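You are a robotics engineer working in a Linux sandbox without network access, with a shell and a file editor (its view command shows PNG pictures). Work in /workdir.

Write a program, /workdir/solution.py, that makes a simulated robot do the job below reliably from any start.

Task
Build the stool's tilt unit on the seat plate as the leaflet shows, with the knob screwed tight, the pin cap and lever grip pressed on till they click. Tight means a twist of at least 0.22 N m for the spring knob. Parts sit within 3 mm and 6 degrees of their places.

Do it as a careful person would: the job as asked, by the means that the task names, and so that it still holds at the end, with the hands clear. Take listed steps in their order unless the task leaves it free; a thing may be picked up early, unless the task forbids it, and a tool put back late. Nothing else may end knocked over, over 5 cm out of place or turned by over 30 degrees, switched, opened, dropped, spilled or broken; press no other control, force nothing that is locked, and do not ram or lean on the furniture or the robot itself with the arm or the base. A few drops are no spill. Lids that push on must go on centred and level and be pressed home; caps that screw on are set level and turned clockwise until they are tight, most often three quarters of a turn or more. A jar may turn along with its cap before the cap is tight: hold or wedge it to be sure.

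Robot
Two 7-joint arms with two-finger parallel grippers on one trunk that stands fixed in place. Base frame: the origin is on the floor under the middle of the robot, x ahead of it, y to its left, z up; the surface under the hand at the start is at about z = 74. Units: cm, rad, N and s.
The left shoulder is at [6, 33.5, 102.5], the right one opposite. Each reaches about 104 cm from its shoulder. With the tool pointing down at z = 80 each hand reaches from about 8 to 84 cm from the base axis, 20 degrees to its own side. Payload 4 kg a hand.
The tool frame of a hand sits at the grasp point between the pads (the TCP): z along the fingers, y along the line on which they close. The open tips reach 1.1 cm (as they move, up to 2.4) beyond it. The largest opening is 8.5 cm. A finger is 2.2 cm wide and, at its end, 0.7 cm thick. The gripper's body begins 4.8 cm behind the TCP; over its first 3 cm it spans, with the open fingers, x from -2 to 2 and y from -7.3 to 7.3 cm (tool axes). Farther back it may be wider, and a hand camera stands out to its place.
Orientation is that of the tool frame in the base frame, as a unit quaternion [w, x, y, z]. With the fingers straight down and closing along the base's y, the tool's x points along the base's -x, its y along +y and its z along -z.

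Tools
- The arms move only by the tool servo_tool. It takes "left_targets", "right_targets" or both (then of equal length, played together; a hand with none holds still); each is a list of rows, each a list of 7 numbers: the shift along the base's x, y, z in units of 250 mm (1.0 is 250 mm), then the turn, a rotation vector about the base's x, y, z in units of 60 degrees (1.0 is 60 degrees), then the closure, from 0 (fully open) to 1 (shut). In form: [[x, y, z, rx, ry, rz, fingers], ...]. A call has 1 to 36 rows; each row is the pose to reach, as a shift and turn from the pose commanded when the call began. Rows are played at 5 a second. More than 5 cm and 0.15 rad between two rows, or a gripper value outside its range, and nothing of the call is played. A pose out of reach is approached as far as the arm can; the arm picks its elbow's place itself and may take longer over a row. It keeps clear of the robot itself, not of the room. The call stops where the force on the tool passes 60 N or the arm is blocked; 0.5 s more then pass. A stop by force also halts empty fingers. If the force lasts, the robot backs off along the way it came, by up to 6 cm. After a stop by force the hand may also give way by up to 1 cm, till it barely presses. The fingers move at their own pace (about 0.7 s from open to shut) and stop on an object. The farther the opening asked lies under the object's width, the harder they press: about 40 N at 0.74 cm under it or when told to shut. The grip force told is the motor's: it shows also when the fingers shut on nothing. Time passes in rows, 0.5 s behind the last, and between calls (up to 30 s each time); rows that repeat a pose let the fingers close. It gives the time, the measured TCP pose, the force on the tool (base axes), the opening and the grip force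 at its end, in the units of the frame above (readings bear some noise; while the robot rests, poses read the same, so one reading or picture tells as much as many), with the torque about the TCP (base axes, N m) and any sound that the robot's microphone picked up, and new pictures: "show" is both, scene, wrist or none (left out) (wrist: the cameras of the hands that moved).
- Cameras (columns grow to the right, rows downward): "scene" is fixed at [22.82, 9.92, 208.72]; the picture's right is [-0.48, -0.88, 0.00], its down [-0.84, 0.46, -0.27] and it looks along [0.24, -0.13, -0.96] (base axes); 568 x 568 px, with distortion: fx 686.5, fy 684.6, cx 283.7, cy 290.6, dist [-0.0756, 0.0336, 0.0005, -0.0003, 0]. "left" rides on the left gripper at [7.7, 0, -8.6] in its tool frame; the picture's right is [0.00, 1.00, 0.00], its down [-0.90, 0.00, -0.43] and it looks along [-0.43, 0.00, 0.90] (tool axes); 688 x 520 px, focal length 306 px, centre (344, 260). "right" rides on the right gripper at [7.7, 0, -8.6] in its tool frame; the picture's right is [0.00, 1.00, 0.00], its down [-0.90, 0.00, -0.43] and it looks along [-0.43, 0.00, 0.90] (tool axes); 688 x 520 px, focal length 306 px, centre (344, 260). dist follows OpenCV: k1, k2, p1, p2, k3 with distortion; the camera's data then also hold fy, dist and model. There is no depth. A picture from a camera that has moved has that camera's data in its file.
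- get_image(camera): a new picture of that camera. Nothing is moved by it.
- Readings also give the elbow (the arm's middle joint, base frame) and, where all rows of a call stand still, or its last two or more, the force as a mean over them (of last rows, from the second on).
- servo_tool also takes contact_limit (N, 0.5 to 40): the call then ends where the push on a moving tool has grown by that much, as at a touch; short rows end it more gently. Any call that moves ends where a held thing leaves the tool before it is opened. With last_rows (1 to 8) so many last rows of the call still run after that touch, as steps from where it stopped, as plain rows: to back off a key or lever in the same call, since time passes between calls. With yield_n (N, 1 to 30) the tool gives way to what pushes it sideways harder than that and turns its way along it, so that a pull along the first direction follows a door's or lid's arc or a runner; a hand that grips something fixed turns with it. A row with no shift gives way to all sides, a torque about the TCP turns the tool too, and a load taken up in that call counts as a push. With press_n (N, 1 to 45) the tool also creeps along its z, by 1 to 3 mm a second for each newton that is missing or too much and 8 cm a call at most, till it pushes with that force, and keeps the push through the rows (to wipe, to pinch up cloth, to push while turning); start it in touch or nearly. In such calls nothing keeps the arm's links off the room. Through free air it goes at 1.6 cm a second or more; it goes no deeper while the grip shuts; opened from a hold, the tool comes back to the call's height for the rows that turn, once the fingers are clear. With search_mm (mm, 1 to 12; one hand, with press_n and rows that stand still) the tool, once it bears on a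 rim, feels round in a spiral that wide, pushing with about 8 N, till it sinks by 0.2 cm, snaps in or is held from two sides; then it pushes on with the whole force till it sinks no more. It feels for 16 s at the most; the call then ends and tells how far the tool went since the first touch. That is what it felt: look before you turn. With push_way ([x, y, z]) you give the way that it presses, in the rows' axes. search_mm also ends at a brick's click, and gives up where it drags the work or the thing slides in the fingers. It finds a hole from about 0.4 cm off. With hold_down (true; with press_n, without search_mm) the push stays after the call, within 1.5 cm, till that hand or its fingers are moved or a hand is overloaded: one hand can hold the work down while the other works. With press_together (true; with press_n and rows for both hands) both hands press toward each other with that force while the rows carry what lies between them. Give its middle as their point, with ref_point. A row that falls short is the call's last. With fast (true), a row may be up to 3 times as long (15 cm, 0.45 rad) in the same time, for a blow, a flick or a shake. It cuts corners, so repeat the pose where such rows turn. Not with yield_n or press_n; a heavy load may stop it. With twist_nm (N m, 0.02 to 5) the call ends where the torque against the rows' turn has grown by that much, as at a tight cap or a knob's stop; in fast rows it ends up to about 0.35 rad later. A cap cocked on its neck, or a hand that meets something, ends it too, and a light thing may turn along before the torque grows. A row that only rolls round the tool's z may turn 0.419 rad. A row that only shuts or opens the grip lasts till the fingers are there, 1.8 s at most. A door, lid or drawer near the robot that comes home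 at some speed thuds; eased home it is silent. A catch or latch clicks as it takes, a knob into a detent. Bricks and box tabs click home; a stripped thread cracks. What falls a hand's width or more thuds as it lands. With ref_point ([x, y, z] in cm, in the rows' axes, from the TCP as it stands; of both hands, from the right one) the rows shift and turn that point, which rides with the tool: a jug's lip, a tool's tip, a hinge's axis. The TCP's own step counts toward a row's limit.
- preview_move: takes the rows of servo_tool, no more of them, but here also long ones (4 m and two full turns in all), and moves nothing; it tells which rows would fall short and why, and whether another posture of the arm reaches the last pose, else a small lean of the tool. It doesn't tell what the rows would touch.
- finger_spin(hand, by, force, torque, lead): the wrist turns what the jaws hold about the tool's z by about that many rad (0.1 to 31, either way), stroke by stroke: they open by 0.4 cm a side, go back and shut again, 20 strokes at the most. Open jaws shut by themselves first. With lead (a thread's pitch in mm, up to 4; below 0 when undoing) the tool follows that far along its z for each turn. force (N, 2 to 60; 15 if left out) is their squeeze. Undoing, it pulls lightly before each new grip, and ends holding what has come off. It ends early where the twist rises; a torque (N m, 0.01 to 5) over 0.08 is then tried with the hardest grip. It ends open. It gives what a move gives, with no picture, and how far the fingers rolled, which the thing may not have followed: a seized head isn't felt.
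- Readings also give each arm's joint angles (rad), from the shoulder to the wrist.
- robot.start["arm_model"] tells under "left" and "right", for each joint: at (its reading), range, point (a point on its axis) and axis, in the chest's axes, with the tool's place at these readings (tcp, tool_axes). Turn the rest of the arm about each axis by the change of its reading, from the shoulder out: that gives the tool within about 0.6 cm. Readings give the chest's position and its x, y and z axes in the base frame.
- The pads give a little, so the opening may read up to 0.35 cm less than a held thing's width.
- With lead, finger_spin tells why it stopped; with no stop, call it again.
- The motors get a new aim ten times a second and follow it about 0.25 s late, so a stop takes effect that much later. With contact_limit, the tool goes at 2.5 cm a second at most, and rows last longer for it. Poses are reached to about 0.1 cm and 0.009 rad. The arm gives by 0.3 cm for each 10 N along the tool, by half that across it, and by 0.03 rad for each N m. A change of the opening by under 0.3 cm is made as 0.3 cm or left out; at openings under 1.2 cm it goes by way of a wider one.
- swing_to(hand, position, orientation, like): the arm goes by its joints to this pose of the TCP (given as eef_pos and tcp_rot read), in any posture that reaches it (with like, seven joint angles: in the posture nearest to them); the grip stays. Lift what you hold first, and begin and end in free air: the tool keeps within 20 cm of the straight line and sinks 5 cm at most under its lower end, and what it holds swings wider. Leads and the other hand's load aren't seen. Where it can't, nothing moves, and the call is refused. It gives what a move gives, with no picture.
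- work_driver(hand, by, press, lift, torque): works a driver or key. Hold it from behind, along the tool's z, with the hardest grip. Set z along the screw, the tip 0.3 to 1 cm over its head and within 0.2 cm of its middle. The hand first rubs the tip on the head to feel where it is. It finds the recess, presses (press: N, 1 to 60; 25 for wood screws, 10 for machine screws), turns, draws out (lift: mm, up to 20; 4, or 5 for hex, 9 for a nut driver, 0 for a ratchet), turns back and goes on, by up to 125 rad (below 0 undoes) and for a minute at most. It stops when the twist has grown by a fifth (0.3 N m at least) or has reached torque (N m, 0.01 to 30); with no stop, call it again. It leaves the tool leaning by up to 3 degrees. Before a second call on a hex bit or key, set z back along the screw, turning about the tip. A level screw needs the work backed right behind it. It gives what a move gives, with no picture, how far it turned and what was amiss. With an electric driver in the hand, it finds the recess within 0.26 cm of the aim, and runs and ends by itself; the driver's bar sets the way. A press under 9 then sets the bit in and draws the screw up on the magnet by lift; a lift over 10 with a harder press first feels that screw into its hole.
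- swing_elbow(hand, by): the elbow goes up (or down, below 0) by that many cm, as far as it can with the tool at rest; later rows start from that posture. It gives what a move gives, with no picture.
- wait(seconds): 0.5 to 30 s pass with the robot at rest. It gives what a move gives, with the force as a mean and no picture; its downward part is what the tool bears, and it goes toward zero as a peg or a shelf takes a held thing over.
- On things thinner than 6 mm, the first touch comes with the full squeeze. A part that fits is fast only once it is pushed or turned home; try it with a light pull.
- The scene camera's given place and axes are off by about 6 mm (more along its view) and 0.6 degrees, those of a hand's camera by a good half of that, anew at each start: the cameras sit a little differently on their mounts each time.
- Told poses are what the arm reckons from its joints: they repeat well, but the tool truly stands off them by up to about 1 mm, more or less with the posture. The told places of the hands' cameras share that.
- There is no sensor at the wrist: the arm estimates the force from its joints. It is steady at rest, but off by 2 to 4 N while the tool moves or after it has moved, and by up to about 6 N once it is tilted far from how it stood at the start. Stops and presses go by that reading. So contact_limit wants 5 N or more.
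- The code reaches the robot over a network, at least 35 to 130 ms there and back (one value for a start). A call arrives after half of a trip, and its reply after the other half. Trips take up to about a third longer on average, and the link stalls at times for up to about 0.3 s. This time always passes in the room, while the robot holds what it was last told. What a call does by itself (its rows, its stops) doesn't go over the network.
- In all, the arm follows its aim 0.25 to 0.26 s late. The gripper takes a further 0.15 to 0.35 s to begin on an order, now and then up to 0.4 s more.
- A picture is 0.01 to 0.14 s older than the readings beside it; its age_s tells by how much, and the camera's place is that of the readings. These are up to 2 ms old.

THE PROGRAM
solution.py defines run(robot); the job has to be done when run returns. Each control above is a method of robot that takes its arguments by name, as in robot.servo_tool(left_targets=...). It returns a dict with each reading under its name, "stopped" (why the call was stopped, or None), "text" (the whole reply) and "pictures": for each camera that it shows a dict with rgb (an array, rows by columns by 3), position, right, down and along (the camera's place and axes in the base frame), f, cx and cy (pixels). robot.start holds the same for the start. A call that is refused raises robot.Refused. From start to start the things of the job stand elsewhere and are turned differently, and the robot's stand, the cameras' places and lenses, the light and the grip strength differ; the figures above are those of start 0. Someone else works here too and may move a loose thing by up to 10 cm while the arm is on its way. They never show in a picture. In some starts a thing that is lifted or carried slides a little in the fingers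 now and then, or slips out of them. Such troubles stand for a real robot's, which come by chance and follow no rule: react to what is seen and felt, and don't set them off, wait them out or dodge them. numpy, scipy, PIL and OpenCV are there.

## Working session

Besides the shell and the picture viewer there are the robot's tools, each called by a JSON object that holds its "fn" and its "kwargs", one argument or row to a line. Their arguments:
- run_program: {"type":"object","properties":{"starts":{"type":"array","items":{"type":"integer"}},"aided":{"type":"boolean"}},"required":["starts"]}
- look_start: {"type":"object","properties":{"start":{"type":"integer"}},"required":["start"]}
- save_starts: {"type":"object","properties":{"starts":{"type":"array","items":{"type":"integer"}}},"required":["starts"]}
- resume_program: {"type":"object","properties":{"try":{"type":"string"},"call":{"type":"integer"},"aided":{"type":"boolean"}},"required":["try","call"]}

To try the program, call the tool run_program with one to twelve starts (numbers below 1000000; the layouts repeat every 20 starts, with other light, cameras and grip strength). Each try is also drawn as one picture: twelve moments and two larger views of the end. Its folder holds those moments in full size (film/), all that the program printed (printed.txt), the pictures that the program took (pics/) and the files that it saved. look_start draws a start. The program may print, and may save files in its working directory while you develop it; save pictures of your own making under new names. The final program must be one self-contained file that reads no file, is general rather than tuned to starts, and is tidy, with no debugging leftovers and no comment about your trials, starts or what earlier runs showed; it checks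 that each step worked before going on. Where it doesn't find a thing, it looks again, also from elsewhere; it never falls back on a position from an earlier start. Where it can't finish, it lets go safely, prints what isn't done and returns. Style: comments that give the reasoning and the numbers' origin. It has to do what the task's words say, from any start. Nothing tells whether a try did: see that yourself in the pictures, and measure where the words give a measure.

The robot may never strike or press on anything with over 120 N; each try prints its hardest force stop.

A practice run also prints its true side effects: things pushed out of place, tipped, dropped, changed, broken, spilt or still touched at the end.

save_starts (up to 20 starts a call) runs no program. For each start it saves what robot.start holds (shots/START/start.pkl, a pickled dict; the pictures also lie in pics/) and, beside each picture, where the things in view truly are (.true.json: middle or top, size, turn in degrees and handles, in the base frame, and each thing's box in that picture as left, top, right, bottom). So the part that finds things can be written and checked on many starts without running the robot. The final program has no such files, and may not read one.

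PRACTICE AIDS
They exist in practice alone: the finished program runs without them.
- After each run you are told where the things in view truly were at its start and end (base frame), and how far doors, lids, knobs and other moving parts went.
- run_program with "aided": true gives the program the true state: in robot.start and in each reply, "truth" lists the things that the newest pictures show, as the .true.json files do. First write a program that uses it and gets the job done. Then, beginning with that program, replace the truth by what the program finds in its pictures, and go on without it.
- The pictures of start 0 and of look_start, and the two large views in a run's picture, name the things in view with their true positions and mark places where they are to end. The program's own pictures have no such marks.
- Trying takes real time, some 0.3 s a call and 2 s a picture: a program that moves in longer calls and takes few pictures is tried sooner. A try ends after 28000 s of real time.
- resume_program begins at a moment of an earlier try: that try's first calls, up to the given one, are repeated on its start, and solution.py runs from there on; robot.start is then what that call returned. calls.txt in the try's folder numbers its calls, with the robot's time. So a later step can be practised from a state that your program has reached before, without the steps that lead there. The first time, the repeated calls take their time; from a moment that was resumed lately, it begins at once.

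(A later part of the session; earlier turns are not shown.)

```bash
cd /workdir && cat src/a_shapes.py src/b_arm.py
```

```text
"""Builds the stool's tilt unit on the seat plate, in the leaflet's order.

Every part is found by fitting its outline to the hand cameras' pictures. Just before a part goes
in, one picture shows both it and the plate, so that the errors of arm and camera mount cancel;
the last millimetre is left to touch. Lengths are in cm, poses are 4 x 4 matrices in the base frame.
"""
import itertools
import re

import cv2
import numpy as np
from scipy.spatial import ConvexHull, cKDTree
from scipy.spatial.transform import Rotation

inv, norm, rad = np.linalg.inv, np.linalg.norm, np.radians
EX, EY, UP = np.eye(3)
HANDS = ("left", "right")
SIDE = {"left": 1, "right": -1}
OTHER = {"left": "right", "right": "left"}


class Trouble(Exception):
    """A step did not work out; the text says what was seen or felt."""


# ---------------------------------------------------------------- geometry

def unit(v):
    v = np.asarray(v, float)
    return v / np.maximum(norm(v, axis=-1, keepdims=True), 1e-12)


def turn(vector):
    return Rotation.from_rotvec(vector).as_matrix()


def rotvec(R):
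    return Rotation.from_matrix(R).as_rotvec()


def pose(p=(0, 0, 0), R=np.eye(3)):
    T = np.eye(4)
    T[:3, :3], T[:3, 3] = R, p
    return T


def twist(x):
    return pose(x[:3], turn(x[3:]))


def apply(T, X):
    return np.asarray(X) @ T[:3, :3].T + T[:3, 3]


def shifted(T, by):
    return pose(T[:3, 3] + by, T[:3, :3])


def angle(a, b):
    return np.degrees(np.arccos(np.clip(unit(a) @ unit(b), -1, 1)))


def swing(a, b):
    """The smallest rotation that takes direction a to direction b."""
    axis = np.cross(a, b)
    if norm(axis) < 1e-9:
        axis = np.cross(a, EX if abs(a[0]) < 0.9 else EY)
    return turn(unit(axis) * rad(angle(a, b)))


def lattice(*ranges):
    return np.stack(np.meshgrid(*ranges, indexing="ij"), -1).reshape(-1, len(ranges))


def step(x, low, high):
    """Rises from 0 at low to 1 at high."""
    return np.clip((x - low) / (high - low), 0, 1)


class Piece:
    """A solid or a hole round its own z: a profile of (radius, z), drawn out by `half` to a box."""

    def __init__(self, radius, z0, z1, bevel=(0, 0), at=(0, 0, 0), R=np.eye(3), half=(0, 0),
                 hole=False, foot=True, trust=(1, 1)):
        low = [(radius - bevel[0], z0)] if bevel[0] else []
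        high = [(radius - bevel[1], z1)] if bevel[1] else []
        self.profile = np.array(low + [(radius, z0 + bevel[0]), (radius, z1 - bevel[1])] + high)
        self.T, self.back = pose(at, R), inv(pose(at, R))
        self.half, self.hole = np.array(half, float), hole
        self.foot = foot  # whether the lowest rim shows as an edge of its own
        self.trust = trust  # how much its rims and its sides count in a fit
        self.box = np.array([[*(-self.half - radius), z0], [*(self.half + radius), z1]])

    def contains(self, X):
        """Solids count as 0.2 mm thinner, so that no edge is hidden by its own face."""
        Y, skin = apply(self.back, X), -0.02 if self.hole else 0.02
        r = norm(np.maximum(abs(Y[..., :2]) - self.half, 0), axis=-1)
        limit = np.interp(Y[..., 2], self.profile[:, 1], self.profile[:, 0]) - skin
        return (Y[..., 2] > self.box[0, 2] + skin) & (Y[..., 2] < self.box[1, 2] - skin) & (r <= limit)

    def faces(self):
        """Points on the outside of a box."""
        pitch = max(0.6, self.half.max() / 18)
        X = lattice(*[np.linspace(a, b, int((b - a) / pitch) + 2) for a, b in self.box.T])
        return apply(self.T, X[((X == self.box[0]) | (X == self.box[1])).any(1) & self.half.any()])

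    def edges(self):
        """Rows of point, tangent, the normals of the faces on both sides, length, sharpness and trust."""
        radius, pitch = self.profile[:, 0].max(), 0.15
        n = 8 if radius < 0.1 else 24 if radius < 0.7 else 40
        phi = (np.arange(n) + 0.5) * 2 * np.pi / n
        ray = lambda a: np.c_[np.cos(a), np.sin(a)]
        corner = np.sign(ray(phi)) * self.half
        outward, centre, straight = [ray(phi)], [corner], [np.zeros(n)]
        for k, sign in itertools.product((0, 1), (1, -1)):
            count = int(np.ceil(2 * self.half[k] / pitch))
            d = np.zeros((count, 2))
            d[:, 1 - k] = sign
            c = d * self.half
            c[:, k] = ((np.arange(count) + 0.5) * 2 / max(count, 1) - 1) * self.half[k]
            outward.append(d), centre.append(c), straight.append(np.full(count, pitch))
        d, c, straight = map(np.concatenate, (outward, centre, straight))
        slope = np.diff(self.profile, axis=0)
        faces = np.vstack([[0, -1], unit(slope[:, ::-1] * [1, -1]) * (-1 if self.hole else 1), [0, 1]])
        spin = lambda d, face: np.c_[d * face[0], np.full(len(d), face[1])]
        rows = []
        for i, (r, z) in list(enumerate(self.profile))[0 if self.foot else 1:]:
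            one = np.ones(len(d))
            rows.append(np.c_[c + d * r, z * one, -d[:, 1], d[:, 0], 0 * one, spin(d, faces[i]),
                              spin(d, faces[i + 1]), np.where(straight, straight, 2 * np.pi * r / n),
                              (1 - faces[i] @ faces[i + 1]) * one, self.trust[0] * one])
        for i in range(0 if self.hole else len(slope)):
            count, one = int(round(slope[i, 1] / pitch)), np.ones(n)
            for k in range(count):
                r, z = self.profile[i] + slope[i] * (k + 0.5) / count
                rows.append(np.c_[corner + ray(phi) * r, z * one, spin(ray(phi), unit(slope[i])),
                                  spin(ray(phi - np.pi / n), faces[i + 1]),
                                  spin(ray(phi + np.pi / n), faces[i + 1]), pitch * one, 0 * one,
                                  self.trust[1] * one])
        E = np.vstack(rows)
        E[:, :12] = (E[:, :12].reshape(-1, 3) @ self.T[:3, :3].T).reshape(-1, 12)
        E[:, :3] += self.T[:3, 3]
        return E


class Shape:
    """Solids with holes in them, as edges for the cameras and as a cloud of points for the hands."""

    def __init__(self, *pieces):
        self.solids = [p for p in pieces if not p.hole]
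        self.holes = [p for p in pieces if p.hole]
        self.E = np.vstack([p.edges() for p in pieces])
        self.radius, self.sketches = norm(self.E[:, :3], axis=1).max(), {}
        X = np.vstack([self.E[:, :3]] + [p.faces() for p in self.solids])
        self.cloud = X[np.unique((X / 0.25).round(), axis=0, return_index=True)[1]]

    def blocks(self, X, ways):
        """Which of the rays from the points X along `ways` run through the shape."""
        hit = np.zeros(len(X), bool)
        for solid in self.solids:
            d = ways @ solid.T[:3, :3]
            t = (solid.box[:, None] - apply(solid.back, X)) / np.where(abs(d) < 1e-9, 1e-9, d)
            near, far = np.maximum(t.min(0).max(1), 0.08), t.max(0).min(1)
            i = np.flatnonzero((near < far) & ~hit)
            if len(i):
                t = np.linspace(near[i], far[i], 26 if self.holes else 8, axis=1)[:, 1:-1, None]
                P = X[i, None] + ways[i, None] * t
                inside = solid.contains(P)
                for hole in self.holes:
                    inside &= ~hole.contains(P)
                hit[i] = inside.any(1)
        return hit

    def outline(self, eye):
        """The edges seen from eye, and for each whether it is a contour (else it is a crease)."""
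        sight = eye - self.E[:, :3]
        a, b = (np.einsum("ij,ij->i", sight, self.E[:, k:k + 3]) > 0 for k in (6, 9))
        i = np.flatnonzero((a != b) | (a & b & (self.E[:, 13] > 0.25)))
        i = i[~self.blocks(self.E[i, :3], unit(sight[i]))]
        return self.E[i], (a != b)[i]

    def sketch(self, eye):
        """A coarse outline, kept for like views: 48 points with tangents, their shares, and points inside."""
        key = tuple((unit(eye) * 8).round())
        if key not in self.sketches:
            way = unit(key)
            E, contour = self.outline(25 * way)
            share = np.cumsum(E[:, 12] * norm(np.cross(E[:, 3:6], way), axis=1) * np.where(contour, 1, 0.5))
            E = E[np.searchsorted(share, (np.arange(48) + 0.5) / 48 * share[-1])]
            side = unit(np.cross(way, [0.3, 0.5, 0.8]))
            X = (E[:, None, :3] + 0.25 * np.array([side, -side, np.cross(way, side), np.cross(side, way)])).reshape(-1, 3)
            X = X[self.blocks(X - 20 * way, np.tile(way, (len(X), 1)))]
            self.sketches[key] = E[:, :6], np.full(48, 1 / 48), X[::len(X) // 24 + 1] if len(X) else np.zeros((1, 3))
        return self.sketches[key]


class Body:
    """A shape at a pose. `slack` says how well the pose is known: cm and rad along and about `axes`."""

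    def __init__(self, shape, T, slack=(0.001,) * 6, axes=np.eye(3)):
        self.shape, self.T, self.slack, self.axes = shape, T.copy(), np.array(slack, float), axes
        self.riders = []  # the bodies that move along with it

    def move_to(self, T):
        for body in self.riders:
            body.T = T @ inv(self.T) @ body.T
        self.T = T.copy()

    def hides(self, X, eye):
        return self.shape.blocks(apply(inv(self.T), X), unit(eye - X) @ self.T[:3, :3])

    def fills(self, X):
        return np.any([solid.contains(apply(inv(self.T), X)) for solid in self.shape.solids], axis=0)

    def cloud(self):
        return apply(self.T, self.shape.cloud)


# ---------------------------------------------------------------- the kit
# All sizes were measured on the parts with the calibrated hand cameras, to about 0.02 cm. The plate's
# frame lies under its middle, on the board: x points to the leaflet and y to the left.

ALONG_Y = turn([-np.pi / 2, 0, 0])  # lays a part's own z along y
SHEET, STUD_X, STUD_TOP, PEG_X, PEG_Y, PEG_TOP = 0.4, -6.5, 10.9, 6.6, 1.48, 1.22
PIVOT_Z = SHEET + 1.0 + 1.5  # a stop and half the housing above the sheet
DECK = PIVOT_Z + 1.5  # the housing's top
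POCKET_X, LEVER_X = 4.3, 7.3  # from the housing's middle
BOARD = np.array([[-19, -31], [41, 31]])  # its corners; it is 0.9 thick
BOARD_THICK = 0.9

PLATE = Shape(
    Piece(1.6, 0, SHEET, half=(8.4, 6.39), foot=False),
    Piece(0.39, SHEET, STUD_TOP, (0, 0.19), (STUD_X, 0, 0), foot=False),
    *[Piece(0.35, 0, SHEET, at=(8.01 * i, 6.2 * j, 0), hole=True, foot=False) for i in (1, -1) for j in (1, -1)],
    *[piece for j in (1, -1) for piece in (
        Piece(0.39, SHEET, PEG_TOP, (0, 0.12), (PEG_X, PEG_Y * j, 0), foot=False),
        Piece(0.03, SHEET, DECK, at=(0, 2.85 * j, 0), half=(1.78, 0.15), foot=False),
        Piece(0.03, DECK, 4.77, at=(0, 2.99 * j, 0), half=(1.78, 0.01), foot=False),
        Piece(0.535, -0.18, 0.18, at=(0, 2.85 * j, PIVOT_Z + 0.03), R=ALONG_Y, hole=True))])

LEAFLET = Shape(Piece(0.1, -0.6, 30.2, at=(20.3, 0, 0.4), R=turn([0, rad(30), 0]), half=(0.2, 21.3)))

# Each part's frame lies in its middle. Its z points up in the finished unit, or left for those that lie.
SHAPES = {
    "stop": Shape(Piece(0.975, -0.5, 0.5, (0.06, 0.06)), Piece(0.47, -0.5, 0.5, hole=True)),
    "housing": Shape(Piece(0.52, -1.5, 1.5, half=(7.98, 2.08)),
                     Piece(0.44, -1.5, 1.5, at=(-6, 0, 0), hole=True),
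                     Piece(1.73, -0.9, 1.5, at=(POCKET_X, 0, 0), hole=True, foot=False),
                     Piece(0.53, -2.6, 2.6, at=(0.5, 0, 0), R=ALONG_Y, hole=True),
                     Piece(0.44, -1.7, 2.6, at=(LEVER_X, 0, 0), R=ALONG_Y.T, hole=True, foot=False)),
    "pin": Shape(Piece(0.495, -4.3, 3.1, (0.19, 0)), Piece(0.89, 3.1, 4.3, (0.05, 0.05))),
    "cap": Shape(Piece(0.87, -0.8, 0.8, (0.3, 0)), Piece(0.53, -0.4, 0.8, hole=True, foot=False)),
    "sleeve": Shape(Piece(1.71, -2, 2, (0.13, 0.13)), Piece(1.4, -2, 2, hole=True)),
    "seat": Shape(Piece(1.89, -0.7, 0.1, (0.05, 0.05)), Piece(0.99, 0.1, 0.7, (0, 0.06), foot=False),
                  Piece(0.44, -0.7, 0.7, hole=True)),
    "spring": Shape(Piece(1.52, -2, 1.87, (0.36, 0.02)), Piece(1.16, -2, 1.87, hole=True, foot=False)),
    "disc": Shape(Piece(1.79, -0.15, 0.15), Piece(0.46, -0.15, 0.15, hole=True)),
    # The knob's twelve lobes are taken as round, at their mean radius.
    "knob": Shape(Piece(2.24, -1.3, 0.52, (0.3, 0), trust=(0.4, 0.4)), Piece(1.92, 0.52, 1.34, (0, 0.33), foot=False),
                  Piece(0.45, -0.6, 1.3, R=turn([np.pi, 0, 0]), hole=True, foot=False)),
    # The rod's sides mirror the wood, so that less than its radius of 0.39 shows.
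    "rod": Shape(Piece(0.34, -7, 2.44, (0.17, 0), trust=(1, 0.3)), Piece(0.6, 2.44, 2.8, (0.08, 0.08)),
                 Piece(0.34, 2.8, 7, (0, 0.08), trust=(1, 0.3))),
    "grip": Shape(Piece(0.88, -2.1, 2.1, (0.29, 0.06)), Piece(0.5, 0, 2.1, hole=True, foot=False)),
}


class Part(Body):
    def __init__(self, kind, T, slack=(0.001,) * 6):
        super().__init__(SHAPES[kind], T, slack)
        self.kind, self.doubtful = kind, False  # doubtful: it has to be looked for before it is taken


# ---------------------------------------------------------------- arms and hands
# Link lengths follow from robot.start["arm_model"]; the small offsets between the axes are left out,
# since the model serves only to choose poses and postures.

SHOULDER, UPPER_ARM, FOREARM, WRIST = np.array([6, 33.5, 102.5]), 42.1, 31.45, 30.95
POINTING_DOWN = np.diag([-1.0, 1, -1])
OPEN = 8.5
CAMERA = pose([7.68, 0, -8.56], turn([0, -rad(25.5), 0]) @ turn([0, 0, np.pi / 2]))  # in the tool frame


def aimed(yaw, lean_x=0, lean_y=0):
    """A tool that points down, is turned by yaw and leans its tips toward +x and +y (degrees)."""
    return turn(rad([lean_y, -lean_x, 0])) @ turn([0, 0, rad(yaw)]) @ POINTING_DOWN


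def mirrored(hand, T):
    M = np.diag([1, SIDE[hand], 1, 1])
    return M @ T @ M


def tool_at(hand, q):
    R, p = np.eye(3), SHOULDER
    for roll, bend, length in ((-q[0], q[1], UPPER_ARM), (q[2], q[3], FOREARM), (q[4], q[5], WRIST)):
        R = R @ turn(roll * UP) @ turn(bend * EY)
        p = p + length * R[:, 2]
    return mirrored(hand, pose(p, R @ turn((q[6] + np.pi) * UP)))


def posture(hand, T):
    """The best elbow-up joint angles for a tool pose, and their strain: under 1 is easy, over 6 too hard."""
    T = mirrored(hand, T)
    z = T[:3, 2]
    wrist = T[:3, 3] - WRIST * z - SHOULDER
    reach = norm(wrist)
    if not 30 < reach < UPPER_ARM + FOREARM - 0.1:
        return None, np.inf
    w = wrist / reach
    out = unit(np.cross(UP, w))
    swivel = rad(np.arange(0, 61, 10))[:, None]
    c = (UPPER_ARM ** 2 + reach ** 2 - FOREARM ** 2) / (2 * UPPER_ARM * reach)
    upper = c * w + np.sqrt(1 - c * c) * (np.cos(swivel) * np.cross(w, out) + np.sin(swivel) * out)
    fore = (wrist - UPPER_ARM * upper) / FOREARM
    a2, a4, a6 = unit(np.cross(UP, upper)), unit(np.cross(upper, fore)), unit(np.cross(fore, z))
    about = lambda axis, a, b: np.arctan2((np.cross(a, b) * axis).sum(-1), (a * b).sum(-1))
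    q = np.c_[-np.arctan2(upper[:, 1], upper[:, 0]), np.arccos(upper[:, 2]), about(upper, a2, a4),
              about(a4, upper, fore), about(fore, a4, a6), about(a6, fore, z), about(z, a6, -T[:3, 1])]
    # Joints 4, 6 and 7 end at 2.53, 2.04 and 3.05; a straight elbow or wrist is singular.
    excess = np.c_[(abs(q[:, 6]) - 2.6) / 0.17, (0.65 - q[:, 5]) / 0.15, (q[:, 5] - 1.7) / 0.12,
                   (0.7 - q[:, 3]) / 0.2, (q[:, 3] - 2.1) / 0.15, (abs(q[:, 4]) - 1.5) / 0.4]
    strain = (np.maximum(excess, 0) ** 2).sum(1) + (swivel[:, 0] - 0.4) ** 2
    return q[strain.argmin()], strain.min()


def within_reach(hand, T, reach=70.5):
    """The pose, leant about the TCP till the wrist is near enough to the shoulder for a bent elbow."""
    for _ in range(40):
        wrist = T[:3, 3] - WRIST * T[:3, 2] - SHOULDER * [1, SIDE[hand], 1]
        if norm(wrist) > reach:
            T = pose(T[:3, 3], turn(rad(1.5) * unit(np.cross(T[:3, 2], wrist))) @ T[:3, :3])
    return T


def between(A, B, pace):
    """Poses from A (left out) straight to B, at most `pace` cm and 0.11 rad apart."""
    shift, spin = B[:3, 3] - A[:3, 3], rotvec(B[:3, :3] @ A[:3, :3].T)
    n = int(max(norm(shift) / pace, norm(spin) / 0.11)) + 1
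    return [pose(A[:3, 3] + shift * k / n, turn(spin * k / n) @ A[:3, :3]) for k in range(1, n + 1)]


def fingertip(width):
    """How far the tips reach beyond the TCP: they swing on 5.7 cm links, from 1.1 to 2.4."""
    return 1.1 + np.sqrt(5.7 ** 2 - (width / 2 - 0.6) ** 2) - np.sqrt(5.7 ** 2 - (OPEN / 2 - 0.6) ** 2)


class Gripper:
    """The hand at one opening, as convex blocks in the tool frame, measured with the other hand's camera."""
    known = {}

    def __init__(self, width):
        t, y = fingertip(width), width / 2
        slab = lambda x0, x1, outline: np.array([(x, a, b) for x in (x0, x1) for a, b in outline])
        box = lambda x0, x1, y, z0, z1: slab(x0, x1, [(-y, z0), (-y, z1), (y, z0), (y, z1)])
        finger = [slab(-1.1, 1.1, [(y, t), (y + 0.75, t), (y + 1.35, t - 0.75), (y + 1.35, t - 3.8), (y, t - 3.8)]),
                  slab(-1.9, 1.9, [(y + 0.3, t - 4), (y + 1.5, t - 4), (2.1, -8.5), (0.7, -8.5)]),
                  slab(-1.5, 1.5, [(y + 1, t - 4), (y + 3.3, t - 4.7), (7.1, -7.2), (6.8, -8.4), (3, -9)])]
        pairs = [block * [1, side, 1] for block in finger for side in (1, -1)]
        self.blocks = pairs + [slab(-1.5, 1.5, [(-4.2, -8.4), (-1.4, -4.8), (1.4, -4.8), (4.2, -8.4)]),  # palm
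                               box(-5.7, -3, 1.8, -12.3, -8.4), box(3, 10, 1.8, -13, -8.3),  # plug, camera
                               box(-3.9, 3.9, 3.9, -35, -10), box(3, 8.3, 4.8, -16.5, -13)]  # wrist
        self.planes = [np.unique(ConvexHull(b).equations.round(6), axis=0) for b in self.blocks]
        self.margins = [0.2] * 2 + [0.55] * 9  # to keep from other things; 0.1 less straight ahead
        self.corners = np.vstack(self.blocks)
        self.lift = np.repeat(self.margins, [len(b) for b in self.blocks]) - 0.1

    @classmethod
    def at(cls, width):
        width = round(float(width), 1)
        if width not in cls.known:
            cls.known[width] = cls(width)
        return cls.known[width]

    def hides(self, X, eye, margin):
        """Which points (tool frame) lie behind the fingers or the palm, grown by margin, as seen from eye."""
        hidden = np.zeros(len(X), bool)
        for planes in self.planes[:7]:
            a, b = (P @ planes[:, :3].T + planes[:, 3] - margin for P in (eye, X))
            t = a / np.where(abs(a - b) < 1e-9, 1e-9, a - b)
            hidden |= np.where(b < a, t, 0).max(1).clip(0) < np.where(b < a, 1, t).min(1).clip(None, 1)
        return hidden

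    def touches(self, X, margin):
        X = X[((X > self.corners.min(0) - margin) & (X < self.corners.max(0) + margin)).all(1)]
        return any(((X @ planes[:, :3].T + planes[:, 3]).max(1) < margin).any() for planes in self.planes)

    def room(self, X):
        """How far the hand can go on along its z till one of the points (tool frame) is within its margin."""
        room, X = 9.0, X[(abs(X[:, 0] - 2.2) < 8.7) & (abs(X[:, 1]) < 8.5) & (X[:, 2] < 7)]
        for block, planes, margin in zip(self.blocks, self.planes, self.margins):
            P = X[((X[:, :2] > block[:, :2].min(0) - margin) & (X[:, :2] < block[:, :2].max(0) + margin)).all(1)]
            if len(P):
                slope = np.where(abs(planes[:, 2]) < 1e-6, 1e-6, planes[:, 2])
                t = (P @ planes[:, :3].T + planes[:, 3] - margin + 0.1 * slope ** 2) / slope
                enter, leave = t[:, slope > 0].max(1), t[:, slope < 0].min(1)
                room = enter[enter < leave].min(initial=room)
        return room


class Arm:
    """One arm's moves. It remembers the pose last commanded, since the rows count from there."""

    def __init__(self, robot, hand):
        self.robot, self.hand, self.snapped = robot, hand, False
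        self.asked = robot.start[hand + "_gripper_width"]
        self.read(robot.start)
        self.aim = self.T
        self.mount = np.zeros(6)  # how the camera truly sits, as a twist from where it is told to sit
        self.parked = False
        self.steadying = None  # while it holds the unit for the other hand: the way in which it bears on it
        self.held = self.in_hand = None  # the part in the fingers, and its pose in the tool frame
        self.taken_at = None  # the tool's pose where it took that part

    def read(self, reply):
        w, x, y, z = reply[self.hand + "_tcp_rot"]
        self.T = pose(reply[self.hand + "_eef_pos"], Rotation.from_quat([x, y, z, w]).as_matrix())
        self.q = np.array(reply[self.hand + "_joint angles"])
        self.width = reply[self.hand + "_gripper_width"]
        self.force = np.array(reply[self.hand + "_wrist_force"])
        self.gripping = self.width > 0.4 and (reply[self.hand + "_grasp_force"] > 1 or self.width > self.asked + 0.5)
        self.snapped |= bool(re.search("heard:.*(snap|click)", reply.get("text", "")))
        self.reply = reply
        return reply

    def rows(self, poses):
        closure = float(np.clip(1 - self.asked / OPEN, 0, 1))
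        return [[*((T[:3, 3] - self.aim[:3, 3]) / 25).tolist(),
                 *(rotvec(T[:3, :3] @ self.aim[:3, :3].T) / rad(60)).tolist(), closure] for T in poses]

    def play(self, poses, **options):
        """Runs through the poses; returns why it was stopped, or None."""
        for first in range(0, len(poses), 18):  # 18 rows turn by less than half a turn
            part = poses[first:first + 18]
            self.read(self.robot.servo_tool(**{self.hand + "_targets": self.rows(part)}, **options))
            astray = norm(self.T[:3, 3] - part[-1][:3, 3]) > 0.6
            self.aim = self.T if self.reply["stopped"] or astray or "press_n" in options else part[-1]
            if self.held and (not self.gripping or "left the tool" in (self.reply["stopped"] or "")):
                raise Trouble(f"the {self.held.kind} slipped out of the fingers")
            if self.reply["stopped"]:
                break
        return self.reply["stopped"]

    def line(self, T, pace=3.0, rest=0, **options):
        """Straight to T, at `pace` cm a row, then `rest` rows at a stand."""
        return self.play(between(self.aim, T, pace) + [T] * rest, **options)

    def nudge(self, by, pace=3.0, **options):
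        return self.line(shifted(self.aim, by), pace, **options)

    def grip(self, width):
        self.asked = width
        for _ in range(3):  # a soft touch on rubber can end a call before the fingers are there
            if not self.play([self.aim] * 3):
                break

    def swing_to(self, T):
        q, _ = posture(self.hand, T)
        x, y, z, w = Rotation.from_matrix(T[:3, :3]).as_quat().tolist()
        self.read(self.robot.swing_to(hand=self.hand, position=T[:3, 3].tolist(), orientation=[w, x, y, z],
                                      like=q.tolist()))
        self.aim = self.T if self.reply["stopped"] else T
```

```bash
cd /workdir && cat src/c_view.py src/d_find.py
```

```text
# ---------------------------------------------------------------- pictures

class View:
    """One picture of a hand camera, with the camera's pose and the hand that hides some of it."""

    def __init__(self, picture, hand, width, mount):
        self.rgb, self.hand, self.gripper = picture["rgb"], hand, Gripper.at(width)
        self.f = np.array([picture["f"], picture.get("fy", picture["f"])])
        self.centre = np.array([picture["cx"], picture["cy"]]) - 0.5
        if "dist" in picture:
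            K = np.array([[self.f[0], 0, self.centre[0]], [0, self.f[1], self.centre[1]], [0, 0, 1]])
            self.rgb = cv2.undistort(self.rgb, K, np.array(picture["dist"], float))
        self.smooth = cv2.GaussianBlur(self.rgb.astype("f4"), (0, 0), 0.7)
        u, _, vt = np.linalg.svd(np.array([picture[k] for k in ("right", "down", "along")]).T)
        self.told = pose(picture["position"], u @ vt)
        self.told_tool = self.told @ inv(CAMERA)
        self.mount, self.error = mount, np.zeros(6)  # the camera's own offset, and the arm's at this pose
        self.paint, self.free = (None,), None  # maps worked out from the picture, kept for reuse
        self.place()

    def place(self):
        self.T = self.told @ twist(self.error) @ twist(self.mount)
        self.tool = self.told @ twist(self.error) @ inv(CAMERA)
        self.back, self.eye = inv(self.T), self.T[:3, 3]

    def pixel(self, X):
        Y = apply(self.back, X)
        return Y[..., :2] / np.maximum(Y[..., 2:], 1) * self.f + self.centre

    def inside(self, uv):
        return ((uv > 2) & (uv < np.array(self.rgb.shape[1::-1]) - 3)).all(-1)

    def sees(self, X, others=(), margin=0.15):
        to_tool = inv(self.tool)
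        seen = self.inside(self.pixel(X)) & ~self.gripper.hides(apply(to_tool, X), apply(to_tool, self.eye), margin)
        for body in others:
            seen[seen] = ~body.hides(X[seen], self.eye)
        return seen

    def match(self, body, reach, others=()):
        """Looks for each visible edge of the body within `reach` pixels to both sides of where it should be."""
        E, contour = body.shape.outline(apply(inv(body.T), self.eye))
        X = apply(body.T, E[:, :3])
        seen = self.sees(X, [b for b in others if b is not body])
        if seen.sum() < 6:
            return None
        E, contour, X = E[seen], contour[seen], X[seen]
        uv = self.pixel(X)
        tangent = (self.pixel(X + 0.01 * E[:, 3:6] @ body.T[:3, :3].T) - uv) / 0.01
        length, tangent = norm(tangent, axis=1) * E[:, 12], unit(tangent)
        normal = tangent[:, ::-1] * [-1, 1]
        offsets = np.arange(-reach - 1.5, reach + 1.6, 0.5)
        across = uv[:, None] + offsets[:, None] * normal[:, None]
        colour = sum(cv2.remap(self.smooth, (across + k * tangent[:, None]).astype("f4"), None, cv2.INTER_LINEAR,
                               borderMode=cv2.BORDER_REPLICATE) for k in (-1, 0, 1)) / 3
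        slope = norm(colour[:, 2:] - colour[:, :-2], axis=2)
        before, here, after, offsets = slope[:, :-2], slope[:, 1:-1], slope[:, 2:], offsets[2:-2]
        merit = ((here >= before) & (here > after)) * np.sqrt(here) * np.exp(-(offsets / reach) ** 2)
        best = np.arange(len(X)), merit.argmax(1)
        found = merit[best] > 0
        miss = offsets[best[1]] + 0.25 * (after - before)[best] / np.maximum((2 * here - before - after)[best], 1e-6)
        clear = found * here[best] ** 2 / (here[best] ** 2 + 6 ** 2)  # grain gives about 3 levels a pixel
        Y = apply(self.back, X)
        gain = normal * self.f / Y[:, 2:]
        pull = np.c_[gain, -(gain * Y[:, :2]).sum(1) / Y[:, 2]]  # pixels for each cm along the camera's axes
        return dict(X=X, Y=Y, uv=uv, contour=contour, pull=pull, miss=miss * found, clear=clear,
                    share=np.minimum(length, 3) / 3 * np.where(contour, 1, 0.4 * np.sqrt(E[:, 13])) * E[:, 14])


ARM_SLACK = np.array([0.06] * 3 + [0.002] * 3)  # the told poses are off by up to 1 mm
MOUNT_SLACK = np.array([0.35, 0.35, 0.6] + [0.007] * 3)  # as told for the hand cameras; more along their view


def with_riders(bodies):
    return [b for body in bodies for b in (body, *body.riders)]


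def adjust(views, bodies, reaches=(4, 3, 2, 1.5, 1.5), others=(), cameras=None, mounts=False):
    """Moves the bodies, within their slack, till their edges lie on those in the pictures.

    With `cameras` (a slack) each picture's pose may give too, and with `mounts` each camera's seat.
    It is a robust Gauss-Newton fit; an edge counts as found to 0.5 pixels.
    """
    starts, others = [b.T.copy() for b in bodies], list(dict.fromkeys([*with_riders(bodies), *others]))
    first_view, first_mount = len(bodies), len(bodies) + len(views)
    slot = lambda k: np.arange(6 * k, 6 * k + 6)
    for reach in reaches:
        H, g = np.zeros((6 * first_mount + 12,) * 2), np.zeros(6 * first_mount + 12)

        def prior(k, slack, offset, axes=np.eye(3)):
            A = np.kron(np.eye(2), axes) / slack
            H[np.ix_(slot(k), slot(k))] += A @ A.T
            g[slot(k)] -= A @ A.T @ offset

        for k, (body, start) in enumerate(zip(bodies, starts)):
            prior(k, body.slack, np.r_[body.T[:3, 3] - start[:3, 3], rotvec(body.T[:3, :3] @ start[:3, :3].T)], body.axes)
        for k, view in enumerate(views):
            prior(first_view + k, *((1e-5, np.zeros(6)) if cameras is None else (cameras, view.error)))
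        seats = {view.hand: view.mount for view in views}
        for k, hand in enumerate(HANDS):
            prior(first_mount + k, *((MOUNT_SLACK, seats[hand]) if mounts and hand in seats else (1e-5, np.zeros(6))))
        for (i, body), (k, view) in itertools.product(enumerate(bodies), enumerate(views)):
            for m in filter(None, (view.match(b, reach, others) for b in with_riders([body]))):
                pull = m["pull"] @ view.T[:3, :3].T
                camera = -np.c_[m["pull"], np.cross(m["Y"], m["pull"])]
                J = np.c_[pull, np.cross(m["X"] - body.T[:3, 3], pull), camera, camera]
                weight = m["share"] * m["clear"] / (1 + (m["miss"] / (0.4 * reach)) ** 2) / 0.5 ** 2
                at = np.r_[slot(i), slot(first_view + k), slot(first_mount + HANDS.index(view.hand))]
                H[np.ix_(at, at)] += J.T @ (J * weight[:, None])
                g[at] += J.T @ (weight * m["miss"])
        x = np.linalg.solve(H, g).reshape(-1, 6)
        for body, dx in zip(bodies, x):
            body.move_to(pose(body.T[:3, 3] + dx[:3], turn(dx[3:]) @ body.T[:3, :3]))
        for hand in seats if mounts else ():
            seats[hand] += x[first_mount + HANDS.index(hand)]
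        for view, dx in zip(views, x[first_view:]):
            view.error += dx
            view.place()


def agreement(views, body, others=()):
    """The share of the body's visible edges that the pictures show within a pixel, and how much edge that is."""
    found = list(filter(None, (view.match(b, 2, others) for view in views for b in with_riders([body]))))
    total = sum(m["share"].sum() for m in found)
    good = sum((m["share"] * m["clear"] * np.exp(-(m["miss"] / 1.1) ** 2)).sum() for m in found)
    return good / max(total, 1e-6), total


def find_plate(views, height):
    """The plate's rough pose: where the top view is grey just inside its outline and wooden just outside."""
    cell = 0.4
    grid = np.stack(np.meshgrid(np.arange(35, 105, cell), np.arange(-50, 50, cell), height, indexing="ij"), -1)[:, :, 0]
    total, count = np.zeros(grid.shape[:2], "f4"), np.zeros(grid.shape[:2], "f4")
    for view in views:
        seen = view.sees(grid.reshape(-1, 3), margin=0.6).reshape(total.shape)
        colour = np.log(cv2.remap(view.smooth, view.pixel(grid).astype("f4"), None, cv2.INTER_LINEAR) + 8)
        blue = colour[..., 2] - colour[..., 0]
        total += seen * step(blue - np.median(blue[seen]) if seen.any() else blue, -0.2, 0.5)
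        count += seen
    grey = np.where(count > 0, total / np.maximum(count, 1), 0.4).astype("f4")
    x, y = np.mgrid[-36:37, -36:37] * cell
    best = (-np.inf, None)
    for yaw in rad(np.arange(-30, 31, 2)):
        u, v = x * np.cos(yaw) + y * np.sin(yaw), y * np.cos(yaw) - x * np.sin(yaw)
        sides = []
        for out, along in ((u - 10, v), (-u - 10, v), (v - 8, u), (-v - 8, u)):
            kernel = np.where((abs(out) < 1.5) & (abs(along) < 6.5), -np.sign(out), 0)
            sides.append(cv2.filter2D(grey, -1, (kernel / abs(kernel).sum()).astype("f4")))
        score = np.min(sides, 0) + np.mean(sides, 0)
        if score.max() > best[0]:
            best = score.max(), pose(grid.reshape(-1, 3)[score.argmax()] - SHEET * UP, turn(yaw * UP))
    return best[1]


# ---------------------------------------------------------------- finding the parts

def plane(plate, x, y, z, cell):
    """A level grid of points; the ranges and the height count from the plate's first place."""
    return apply(plate.home, np.stack(np.meshgrid(np.arange(*x, cell), np.arange(*y, cell), z, indexing="ij"), -1)[:, :, 0])


def sample(image, uv):
    return cv2.remap(image, uv.astype("f4"), None, cv2.INTER_LINEAR)


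def paint_map(view, plate, paint):
    """From 0 to 1, where a paint shows. Colours are taken against the board's wood in the same
    picture, which removes the light and the camera's cast; the limits lie between the paints."""
    if view.paint[0] != paint:
        colour = np.log(view.smooth + 6)
        X = plane(plate, (-18, 21), (-30, 31), 0, 1.0).reshape(-1, 3)
        X = X[view.sees(X, margin=0.5) & (abs(X - plate.T[:3, 3])[:, :2] > [11, 9]).any(1)]
        pixels = sample(colour, view.pixel(X)[None])[0] if len(X) > 20 else colour[::8, ::8].reshape(-1, 3)
        pixels = pixels[np.argsort(pixels[:, 2] - pixels[:, 0])]
        r, light, b = np.moveaxis(colour - np.median(pixels[len(pixels) // 10:len(pixels) // 2], 0), 2, 0)
        red, blue = r - light, b - light
        plain = step(red, 0.25, 0.1) * step(blue, -0.2, -0.05) * step(blue, 0.6, 0.45)
        grey = plain * step(blue, 0.05, 0.17)
        view.paint = paint, {
            "red": step(red, 0.3, 0.55) * step(blue, -0.2, -0.05), "blue": step(blue, 0.42, 0.58),
            "yellow": step(blue, -0.12, -0.3) * step(red, 0.32, 0.2),
            "black": plain * step(light, -0.4, -0.7) * np.maximum(grey, step(light, -0.9, -1.3)),
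            "cloth": step(red, 0.15, 0.3) * step(blue, 0.05, -0.05), "pale": grey * step(light, -0.7, -0.3),
            "mirror": np.maximum(grey, plain * step(light, -0.2, -0.55))}[paint].astype("f4"), {}
    return view.paint[1]


PAINT = dict(stop="red", cap="blue", spring="yellow", pin="yellow", housing="black", knob="black", grip="black",
             seat="pale", disc="pale", rod="pale", sleeve="mirror")
EITHER_WAY_UP = ("stop", "sleeve", "spring", "disc")


def clues(view, plate, kind, at):
    """Four maps at about 10 pixels a cm near `at`: the edges (as cos and sin of twice their angle), the
    part's paint, and what fingers and leaflet leave free. Also the scale against the picture."""
    level = int(np.clip(round(2 * np.log2(view.f[0] / max(apply(view.back, at)[2], 5) / 10)), 0, 3))
    painted, known = paint_map(view, plate, PAINT[kind]), view.paint[2]
    if view.free is None:
        v, u = np.mgrid[2:view.rgb.shape[0]:4, 2:view.rgb.shape[1]:4]
        rays = np.dstack([(np.dstack([u, v]) - view.centre) / view.f, np.ones(u.shape)]).reshape(-1, 3)
        free = view.sees(apply(view.T, rays * 20), margin=0.25)
        free &= ~Body(LEAFLET, plate.home).hides(apply(view.T, rays * 90), view.eye)
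        view.free = free.reshape(u.shape).astype("f4")
    if level not in known:
        scale = 2 ** (-level / 2)
        small = cv2.resize(view.smooth, None, fx=scale, fy=scale, interpolation=cv2.INTER_AREA)
        fit = lambda image: cv2.resize(image, small.shape[1::-1], interpolation=cv2.INTER_AREA)
        dx, dy = (cv2.Sobel(small, -1, *order, scale=1 / 8) for order in ((1, 0), (0, 1)))
        edges = np.dstack([(dx * dx - dy * dy).sum(2), 2 * (dx * dy).sum(2)])
        edges = cv2.GaussianBlur(edges / ((dx * dx + dy * dy).sum(2, keepdims=True) + 9 ** 2), (0, 0), 0.9)
        maps = np.dstack([edges, fit(painted), np.ones(small.shape[:2], "f4")])
        known[level] = np.pad(maps * fit(view.free)[..., None], ((1, 1), (1, 1), (0, 0))), scale
    return known[level]


def template_scores(views, plate, kind, T, shifts):
    """How well the part at T, moved by each of the shifts, fits the pictures' edges and paint."""
    shape, centre = SHAPES[kind], T[:3, 3]
    edge, paint, weight, count = np.zeros((4, len(shifts)))
    for view in views:
        maps, scale = clues(view, plate, kind, centre)
        points, share, inner = shape.sketch(apply(inv(T), view.eye))
        X = apply(T, np.vstack([points[:, :3], points[:, :3] + 0.01 * points[:, 3:], inner]))
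        uv, n = (view.pixel(X) + 0.5) * scale + 0.5, len(points)
        tx, ty = unit(uv[n:2 * n] - uv[:n]).T
        moved = (view.pixel(centre + shifts) - view.pixel(centre)) * scale
        got = sample(maps, np.vstack([uv[:n], uv[2 * n:]]).astype("f4") + moved[:, None].astype("f4"))
        edge += got[:, :n, 0] @ (share * (ty * ty - tx * tx)) - got[:, :n, 1] @ (share * 2 * tx * ty)
        weight += got[:, :n, 3] @ share
        paint += got[:, n:, 2].mean(1)
        count += got[:, n:, 3].mean(1)
    return edge / (weight + 0.15) * (0.15 + paint / (count + 0.1))


def attitudes(kind):
    """The ways in which a part may lie, so finely spaced that its rim moves by about 0.7 cm between them."""
    radius = SHAPES[kind].radius
    yaws = lambda tilt: np.linspace(0, 2 * np.pi, int(max(1, 2 * np.pi * max(radius, 1.7) * tilt / 0.7)), endpoint=False)
    if kind == "housing":
        return [turn(yaw * UP) @ turn(roll * EX) for yaw in yaws(1) for roll in rad([0, 90, 180, 270])]
    tilts = [90] if radius > 4 else np.arange(0, 91 if kind in EITHER_WAY_UP else 181, 22.5)
    return [turn(yaw * UP) @ turn(tilt * EY) for tilt in rad(tilts) for yaw in yaws(np.sin(tilt))]


def best_views(views, X, count):
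    """The nearest of the pictures that show most of these points."""
    merit = [view.sees(X).mean() / norm(view.eye - X.mean(0)) for view in views]
    return [views[i] for i in np.argsort(merit)[::-1][:count] if merit[i] > 0]


def quality(views, plate, part, others):
    """From 0 to 1: are the part's edges there, and does it show its paint? Under 0.35 it isn't that part."""
    edges, amount = agreement(views, part, others)
    if part.kind == "rod":  # any long edge looks like the rod, but goes on beyond its ends
        edges -= max(agreement(views, Part("rod", part.T @ pose(z * UP)), others)[0] for z in (-14, 14)) / 2
    painted = []
    for view in views:
        X = apply(part.T, part.shape.sketch(apply(inv(part.T), view.eye))[2])
        X = X[view.sees(X, [b for b in others if b is not part])]
        if len(X):
            painted.extend(sample(paint_map(view, plate, PAINT[part.kind]), view.pixel(X)[None])[0])
    return edges * step(amount, 0, 12) * step(np.mean(painted or 0), 0.1, 0.65)


def ground(plate, X):
    """The height of what lies under these points: the table, the board or the plate's sheet."""
    Y, Z = (apply(inv(T), X)[..., :2] for T in (plate.home, plate.T))
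    on_board, on_plate = ((Y > BOARD[0]) & (Y < BOARD[1])).all(-1), (abs(Z) < [10, 8]).all(-1)
    return plate.T[2, 3] + BOARD_THICK * (on_board - 1.0) + SHEET * on_plate


def oddness(plate, kind, T):
    """A handicap for a slanting part: a small one if its middle hangs over an edge, else a large one."""
    if abs(np.sin(2 * rad(angle(T[:3, 2], UP)))) < 0.15:
        return 0
    under = ground(plate, apply(T, 1.2 * SHAPES[kind].cloud)).max()
    return 0.05 if under > ground(plate, T[:3, 3] + lattice([-0.3, 0.3], [-0.3, 0.3], [0])).min() else 0.15


def fitted(views, plate, kind, T, others, reaches=(5, 4, 3, 2.5, 2, 1.5)):
    """The part fitted from T on. One that stands or lies level stays so (a long one may slope a little),
    and it lies on the ground unless it is clearly higher, on a rest."""
    tilt = 0.25 if oddness(plate, kind, T) else 0.02 if SHAPES[kind].radius > 4 else 0.001
    part = Part(kind, T, (0.4, 0.4, 0.4, tilt, tilt, 0.25))
    adjust(views, [part], reaches[:3], others)
    gap = part.cloud()[:, 2].min() - ground(plate, part.T[:3, 3])
    if tilt < 0.1 and gap < 0.65:
        part.T[2, 3], part.slack[2] = part.T[2, 3] - gap, 0.01
    adjust(views, [part], reaches[1:], others)
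    if tilt > 0.1 and not oddness(plate, kind, part.T):
        z = part.T[:3, 2]
        level = swing(z, z * (UP if abs(z[2]) > 0.5 else 1 - UP)) @ part.T[:3, :3]
        return fitted(views, plate, kind, pose(part.T[:3, 3], level), others, reaches)
    return part


def right_way_round(views, plate, part, others):
    """Of a part and its twins turned end for end, the one that explains the most edge. Where the pictures
    can't tell, it lies as it is supplied: the way round in which it goes into the unit."""
    def merit(twin):
        share, amount = agreement(views, twin, others)
        return (share - 0.3) * amount * (1.15 if twin.T[2, 2] > 0.5 or twin.T[2, 2] > -0.5 and twin.T[1, 2] > 0.9 else 1)
    axes = () if part.kind in EITHER_WAY_UP else np.eye(3) if part.kind == "housing" else [EX]
    twins, shifts = [part], np.outer(np.arange(-1.2, 1.3, 0.15), part.T[:3, 2])
    for T in (part.T @ pose(R=turn(np.pi * axis)) for axis in axes):
        T = shifted(T, shifts[template_scores(views, plate, part.kind, T, shifts).argmax()])
        twins.append(fitted(views, plate, part.kind, T, others))
    return max(twins, key=merit)


def guesses(views, plate, kind, others, floor):
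    """Rough poses of a part: for each attitude, where its paint and its rim show in a view from above.

    That view is the mean of the pictures, laid onto the level of the rim, where they all agree.
    """
    shape, cell, levels, found = SHAPES[kind], 0.4, {}, {}
    grid = plane(plate, *(((-14, 13), (-8, 8)) if floor else ((-26, 36), (-48, 38))), floor, cell)
    hull = lambda X: cv2.convexHull(((X @ plate.home[:3, :3])[:, 1::-1] / cell).round().astype("i4"))
    unclaimed = np.ones(grid.shape[:2], "f4")
    for body in others:
        if body is not plate and (not floor or body.cloud()[:, 2].max() > grid[0, 0, 2] + 0.2):
            cv2.fillConvexPoly(unclaimed, hull(body.cloud() - grid[0, 0]), 0)
    for R in attitudes(kind):
        X, half = shape.cloud @ R.T, int(shape.radius / cell) + 5
        wide = norm(X[:, :2], axis=1) > 0.9 * norm(X[:, :2], axis=1).max()
        level = max(round(2 * ((X[wide, 2].max() if abs(R[2, 2]) > 0.99 else 0) - X[:, 2].min())) / 2, 1.5 * (shape.radius > 4))
        if level not in levels:
            total = 0
            for view in views:
                maps, scale = clues(view, plate, kind, apply(view.T, [0, 0, 30]))
                got = sample(maps, (view.pixel(grid + level * UP) + 0.5) * scale + 0.5)
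                total = total + np.dstack([np.hypot(got[..., 0], got[..., 1]), got[..., 2:]])
            levels[level] = [total[..., k] / (total[..., 2] + 0.2) * unclaimed for k in (0, 1)]
        edge, paint = levels[level]
        inside = cv2.fillConvexPoly(np.zeros((2 * half + 1,) * 2, "f4"), hull(X) + half, 1)
        rim, around = inside - cv2.erode(inside, None), cv2.dilate(inside, None, iterations=3) - inside
        mean = lambda image, mask: cv2.filter2D(image, -1, mask / mask.sum())
        fit = mean(paint, inside) * (0.1 + mean(edge, rim) - mean(edge, around) + 0.3 * (1 - mean(paint, around)))
        peaks = np.flatnonzero((fit == cv2.dilate(fit, np.ones((9, 9)))) & (fit > 0.02))
        for i in peaks[np.argsort(-fit.flat[peaks])[:12 if abs(R[2, 2]) > 0.99 else 4]]:
            T = pose(grid.reshape(-1, 3)[i] - X[:, 2].min() * UP, R)
            found.setdefault(round(R[2, 2], 2), []).append((fit.flat[i] * (1 - 4 * oddness(plate, kind, T)), T))
    return [T for alike in found.values() for _, T in sorted(alike, key=lambda g: -g[0])[:20 if kind == "housing" else 36]]


def find(views, plate, kind, others, floor=0):
    """The part of this kind that fits the pictures best, and its quality; `others` are known already.
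    With a `floor` it is looked for on the unit, at that height."""
    # It may lie on the table, on the board's edge, on the board, or up to 1.3 higher on a rest.
    shifts = lattice(np.arange(-0.8, 0.9, 0.2), np.arange(-0.8, 0.9, 0.2), [-0.9, -0.45, 0, 0.5, 1, 1.3])
    tried, chosen = [], {}
    for T in guesses(views, plate, kind, others, floor):
        spot = tuple((T[:2, 3] / 2).round())
        if spot not in chosen:
            chosen[spot] = best_views(views, T[:3, 3] + lattice(*[[-1, 1]] * 3) * [1.5, 1.5, 0.5], 5)
        scores = template_scores(chosen[spot], plate, kind, T, shifts)
        tried.append((scores.max() * (1 - 2 * oddness(plate, kind, T)), shifted(T, shifts[scores.argmax()]), chosen[spot]))
    fits = []
    for _, T, seen in sorted(tried, key=lambda t: -t[0]):
        if len(fits) == 5:
            break
        core = apply(T, 0.7 * SHAPES[kind].cloud)
        if max(body.fills(core).mean() for body in others) < 0.2 and all(
                norm(T[:3, 3] - F[:3, 3]) > 1.5 or abs(T[:3, 2] @ F[:3, 2]) < 0.95 for _, F, _, _ in fits):
            part = fitted(seen, plate, kind, T, others)
            fits.append((quality(seen, plate, part, others) - oddness(plate, kind, part.T), T, part, seen))
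    if not fits:
        return None, 0
    score, _, part, seen = max(fits, key=lambda f: f[0])
    return right_way_round(seen, plate, part, others), score


def find_near(view, plate, part, others):
    """A part that should lie within 1.5 cm of its known place, and its quality, from one close picture."""
    tilt = 0.1 if oddness(plate, part.kind, part.T) else 0.002
    shifts, fits = lattice(*[np.arange(-1.5, 1.6, 0.15)] * 2, [0]), []
    for shift in (0, shifts[template_scores([view], plate, part.kind, part.T, shifts).argmax()]):
        seen = Part(part.kind, shifted(part.T, shift), (0.3, 0.3, 0.04, tilt, tilt, 0.1))
        adjust([view], [seen], (6, 4, 3, 2, 1.5, 1.5), others)
        fits.append((seen, quality([view], plate, seen, others)))
    return max(fits, key=lambda f: f[1])


def find_entered(views, plate, kind, place, others):
    """A part that sits in its place or part of the way in, and its quality."""
    fits = []
    for short in np.arange(-0.8 * (kind == "knob"), place.run, 0.4):
        part = Part(kind, shifted(place.T, -short * place.way), (0.15, 0.15, 0.15, 0.03, 0.03, 0.03))
        seen = best_views(views, part.cloud()[::20], 3)
        adjust(seen, [part], (4, 3, 2), others)
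        fits.append((part, quality(seen, plate, part, others)))
    return max(fits, key=lambda f: f[1])


def find_held(view, plate, part, others, slide, guided):
    """The part in the fingers, and the agreement of its edges. One picture tells how far away it is only to
    0.1, so a shift across the sight of over 0.03 counts as a slide along `slide`, the way it was last loaded.
    A part that is `guided` by its stud or hole can only have slid that way."""
    ray, closing = unit(part.T[:3, 3] - view.eye), view.tool[:3, 1]
    across, slide = unit(np.cross(closing, ray)), unit(slide - closing * (slide @ closing))
    across *= np.sign(across @ slide) or 1
    give = 0.002 if guided or part.kind == "rod" else 0.01  # the picture says little about the thin rod's slope

    def fit(T, depth=0.012, pitch=give):
        held = Part(part.kind, T, (0.1, 0.03, depth, 0.005, pitch, 0.005))
        held.axes = np.c_[across, closing, ray]
        adjust([view], [held], (5, 4, 3, 2, 1.5, 1.5), others)
        share, amount = agreement([view], held, others)
        return held, share, share * amount

    near = fit(part.T)
    shift = (near[0].T - part.T)[:3, 3] @ across
    if shift > 0.03 and slide @ across > 0.3:
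        near = fit(shifted(part.T, slide * (shift - 0.03) / (slide @ across)))
    # It may also have slid far or elsewhere, or have turned between the pads.
    fits = []
    for pitch, way in [(0, slide)] if guided else itertools.product(rad(np.arange(-36, 37, 9)), (slide, across)):
        T, shifts = pose(part.T[:3, 3], turn(pitch * closing) @ part.T[:3, :3]), np.outer(np.arange(-2, 2.1, 0.1), way)
        T = shifted(T, shifts[template_scores([view], plate, part.kind, T, shifts).argmax()])
        fits.append(fit(T) if guided else fit(T, 0.3, 0.07))
    far = max([near] + [f for f in fits if f[2] > near[2]], key=lambda f: f[1])  # not by hiding edges
    note("held", shift, near[1], far[1], (far[0].T[:3, 3] - part.T[:3, 3]) @ far[0].axes, np.degrees(rotvec(far[0].T[:3, :3] @ part.T[:3, :3].T) @ closing))
    return (far if far[1] > near[1] + 0.15 else near)[:2]
```

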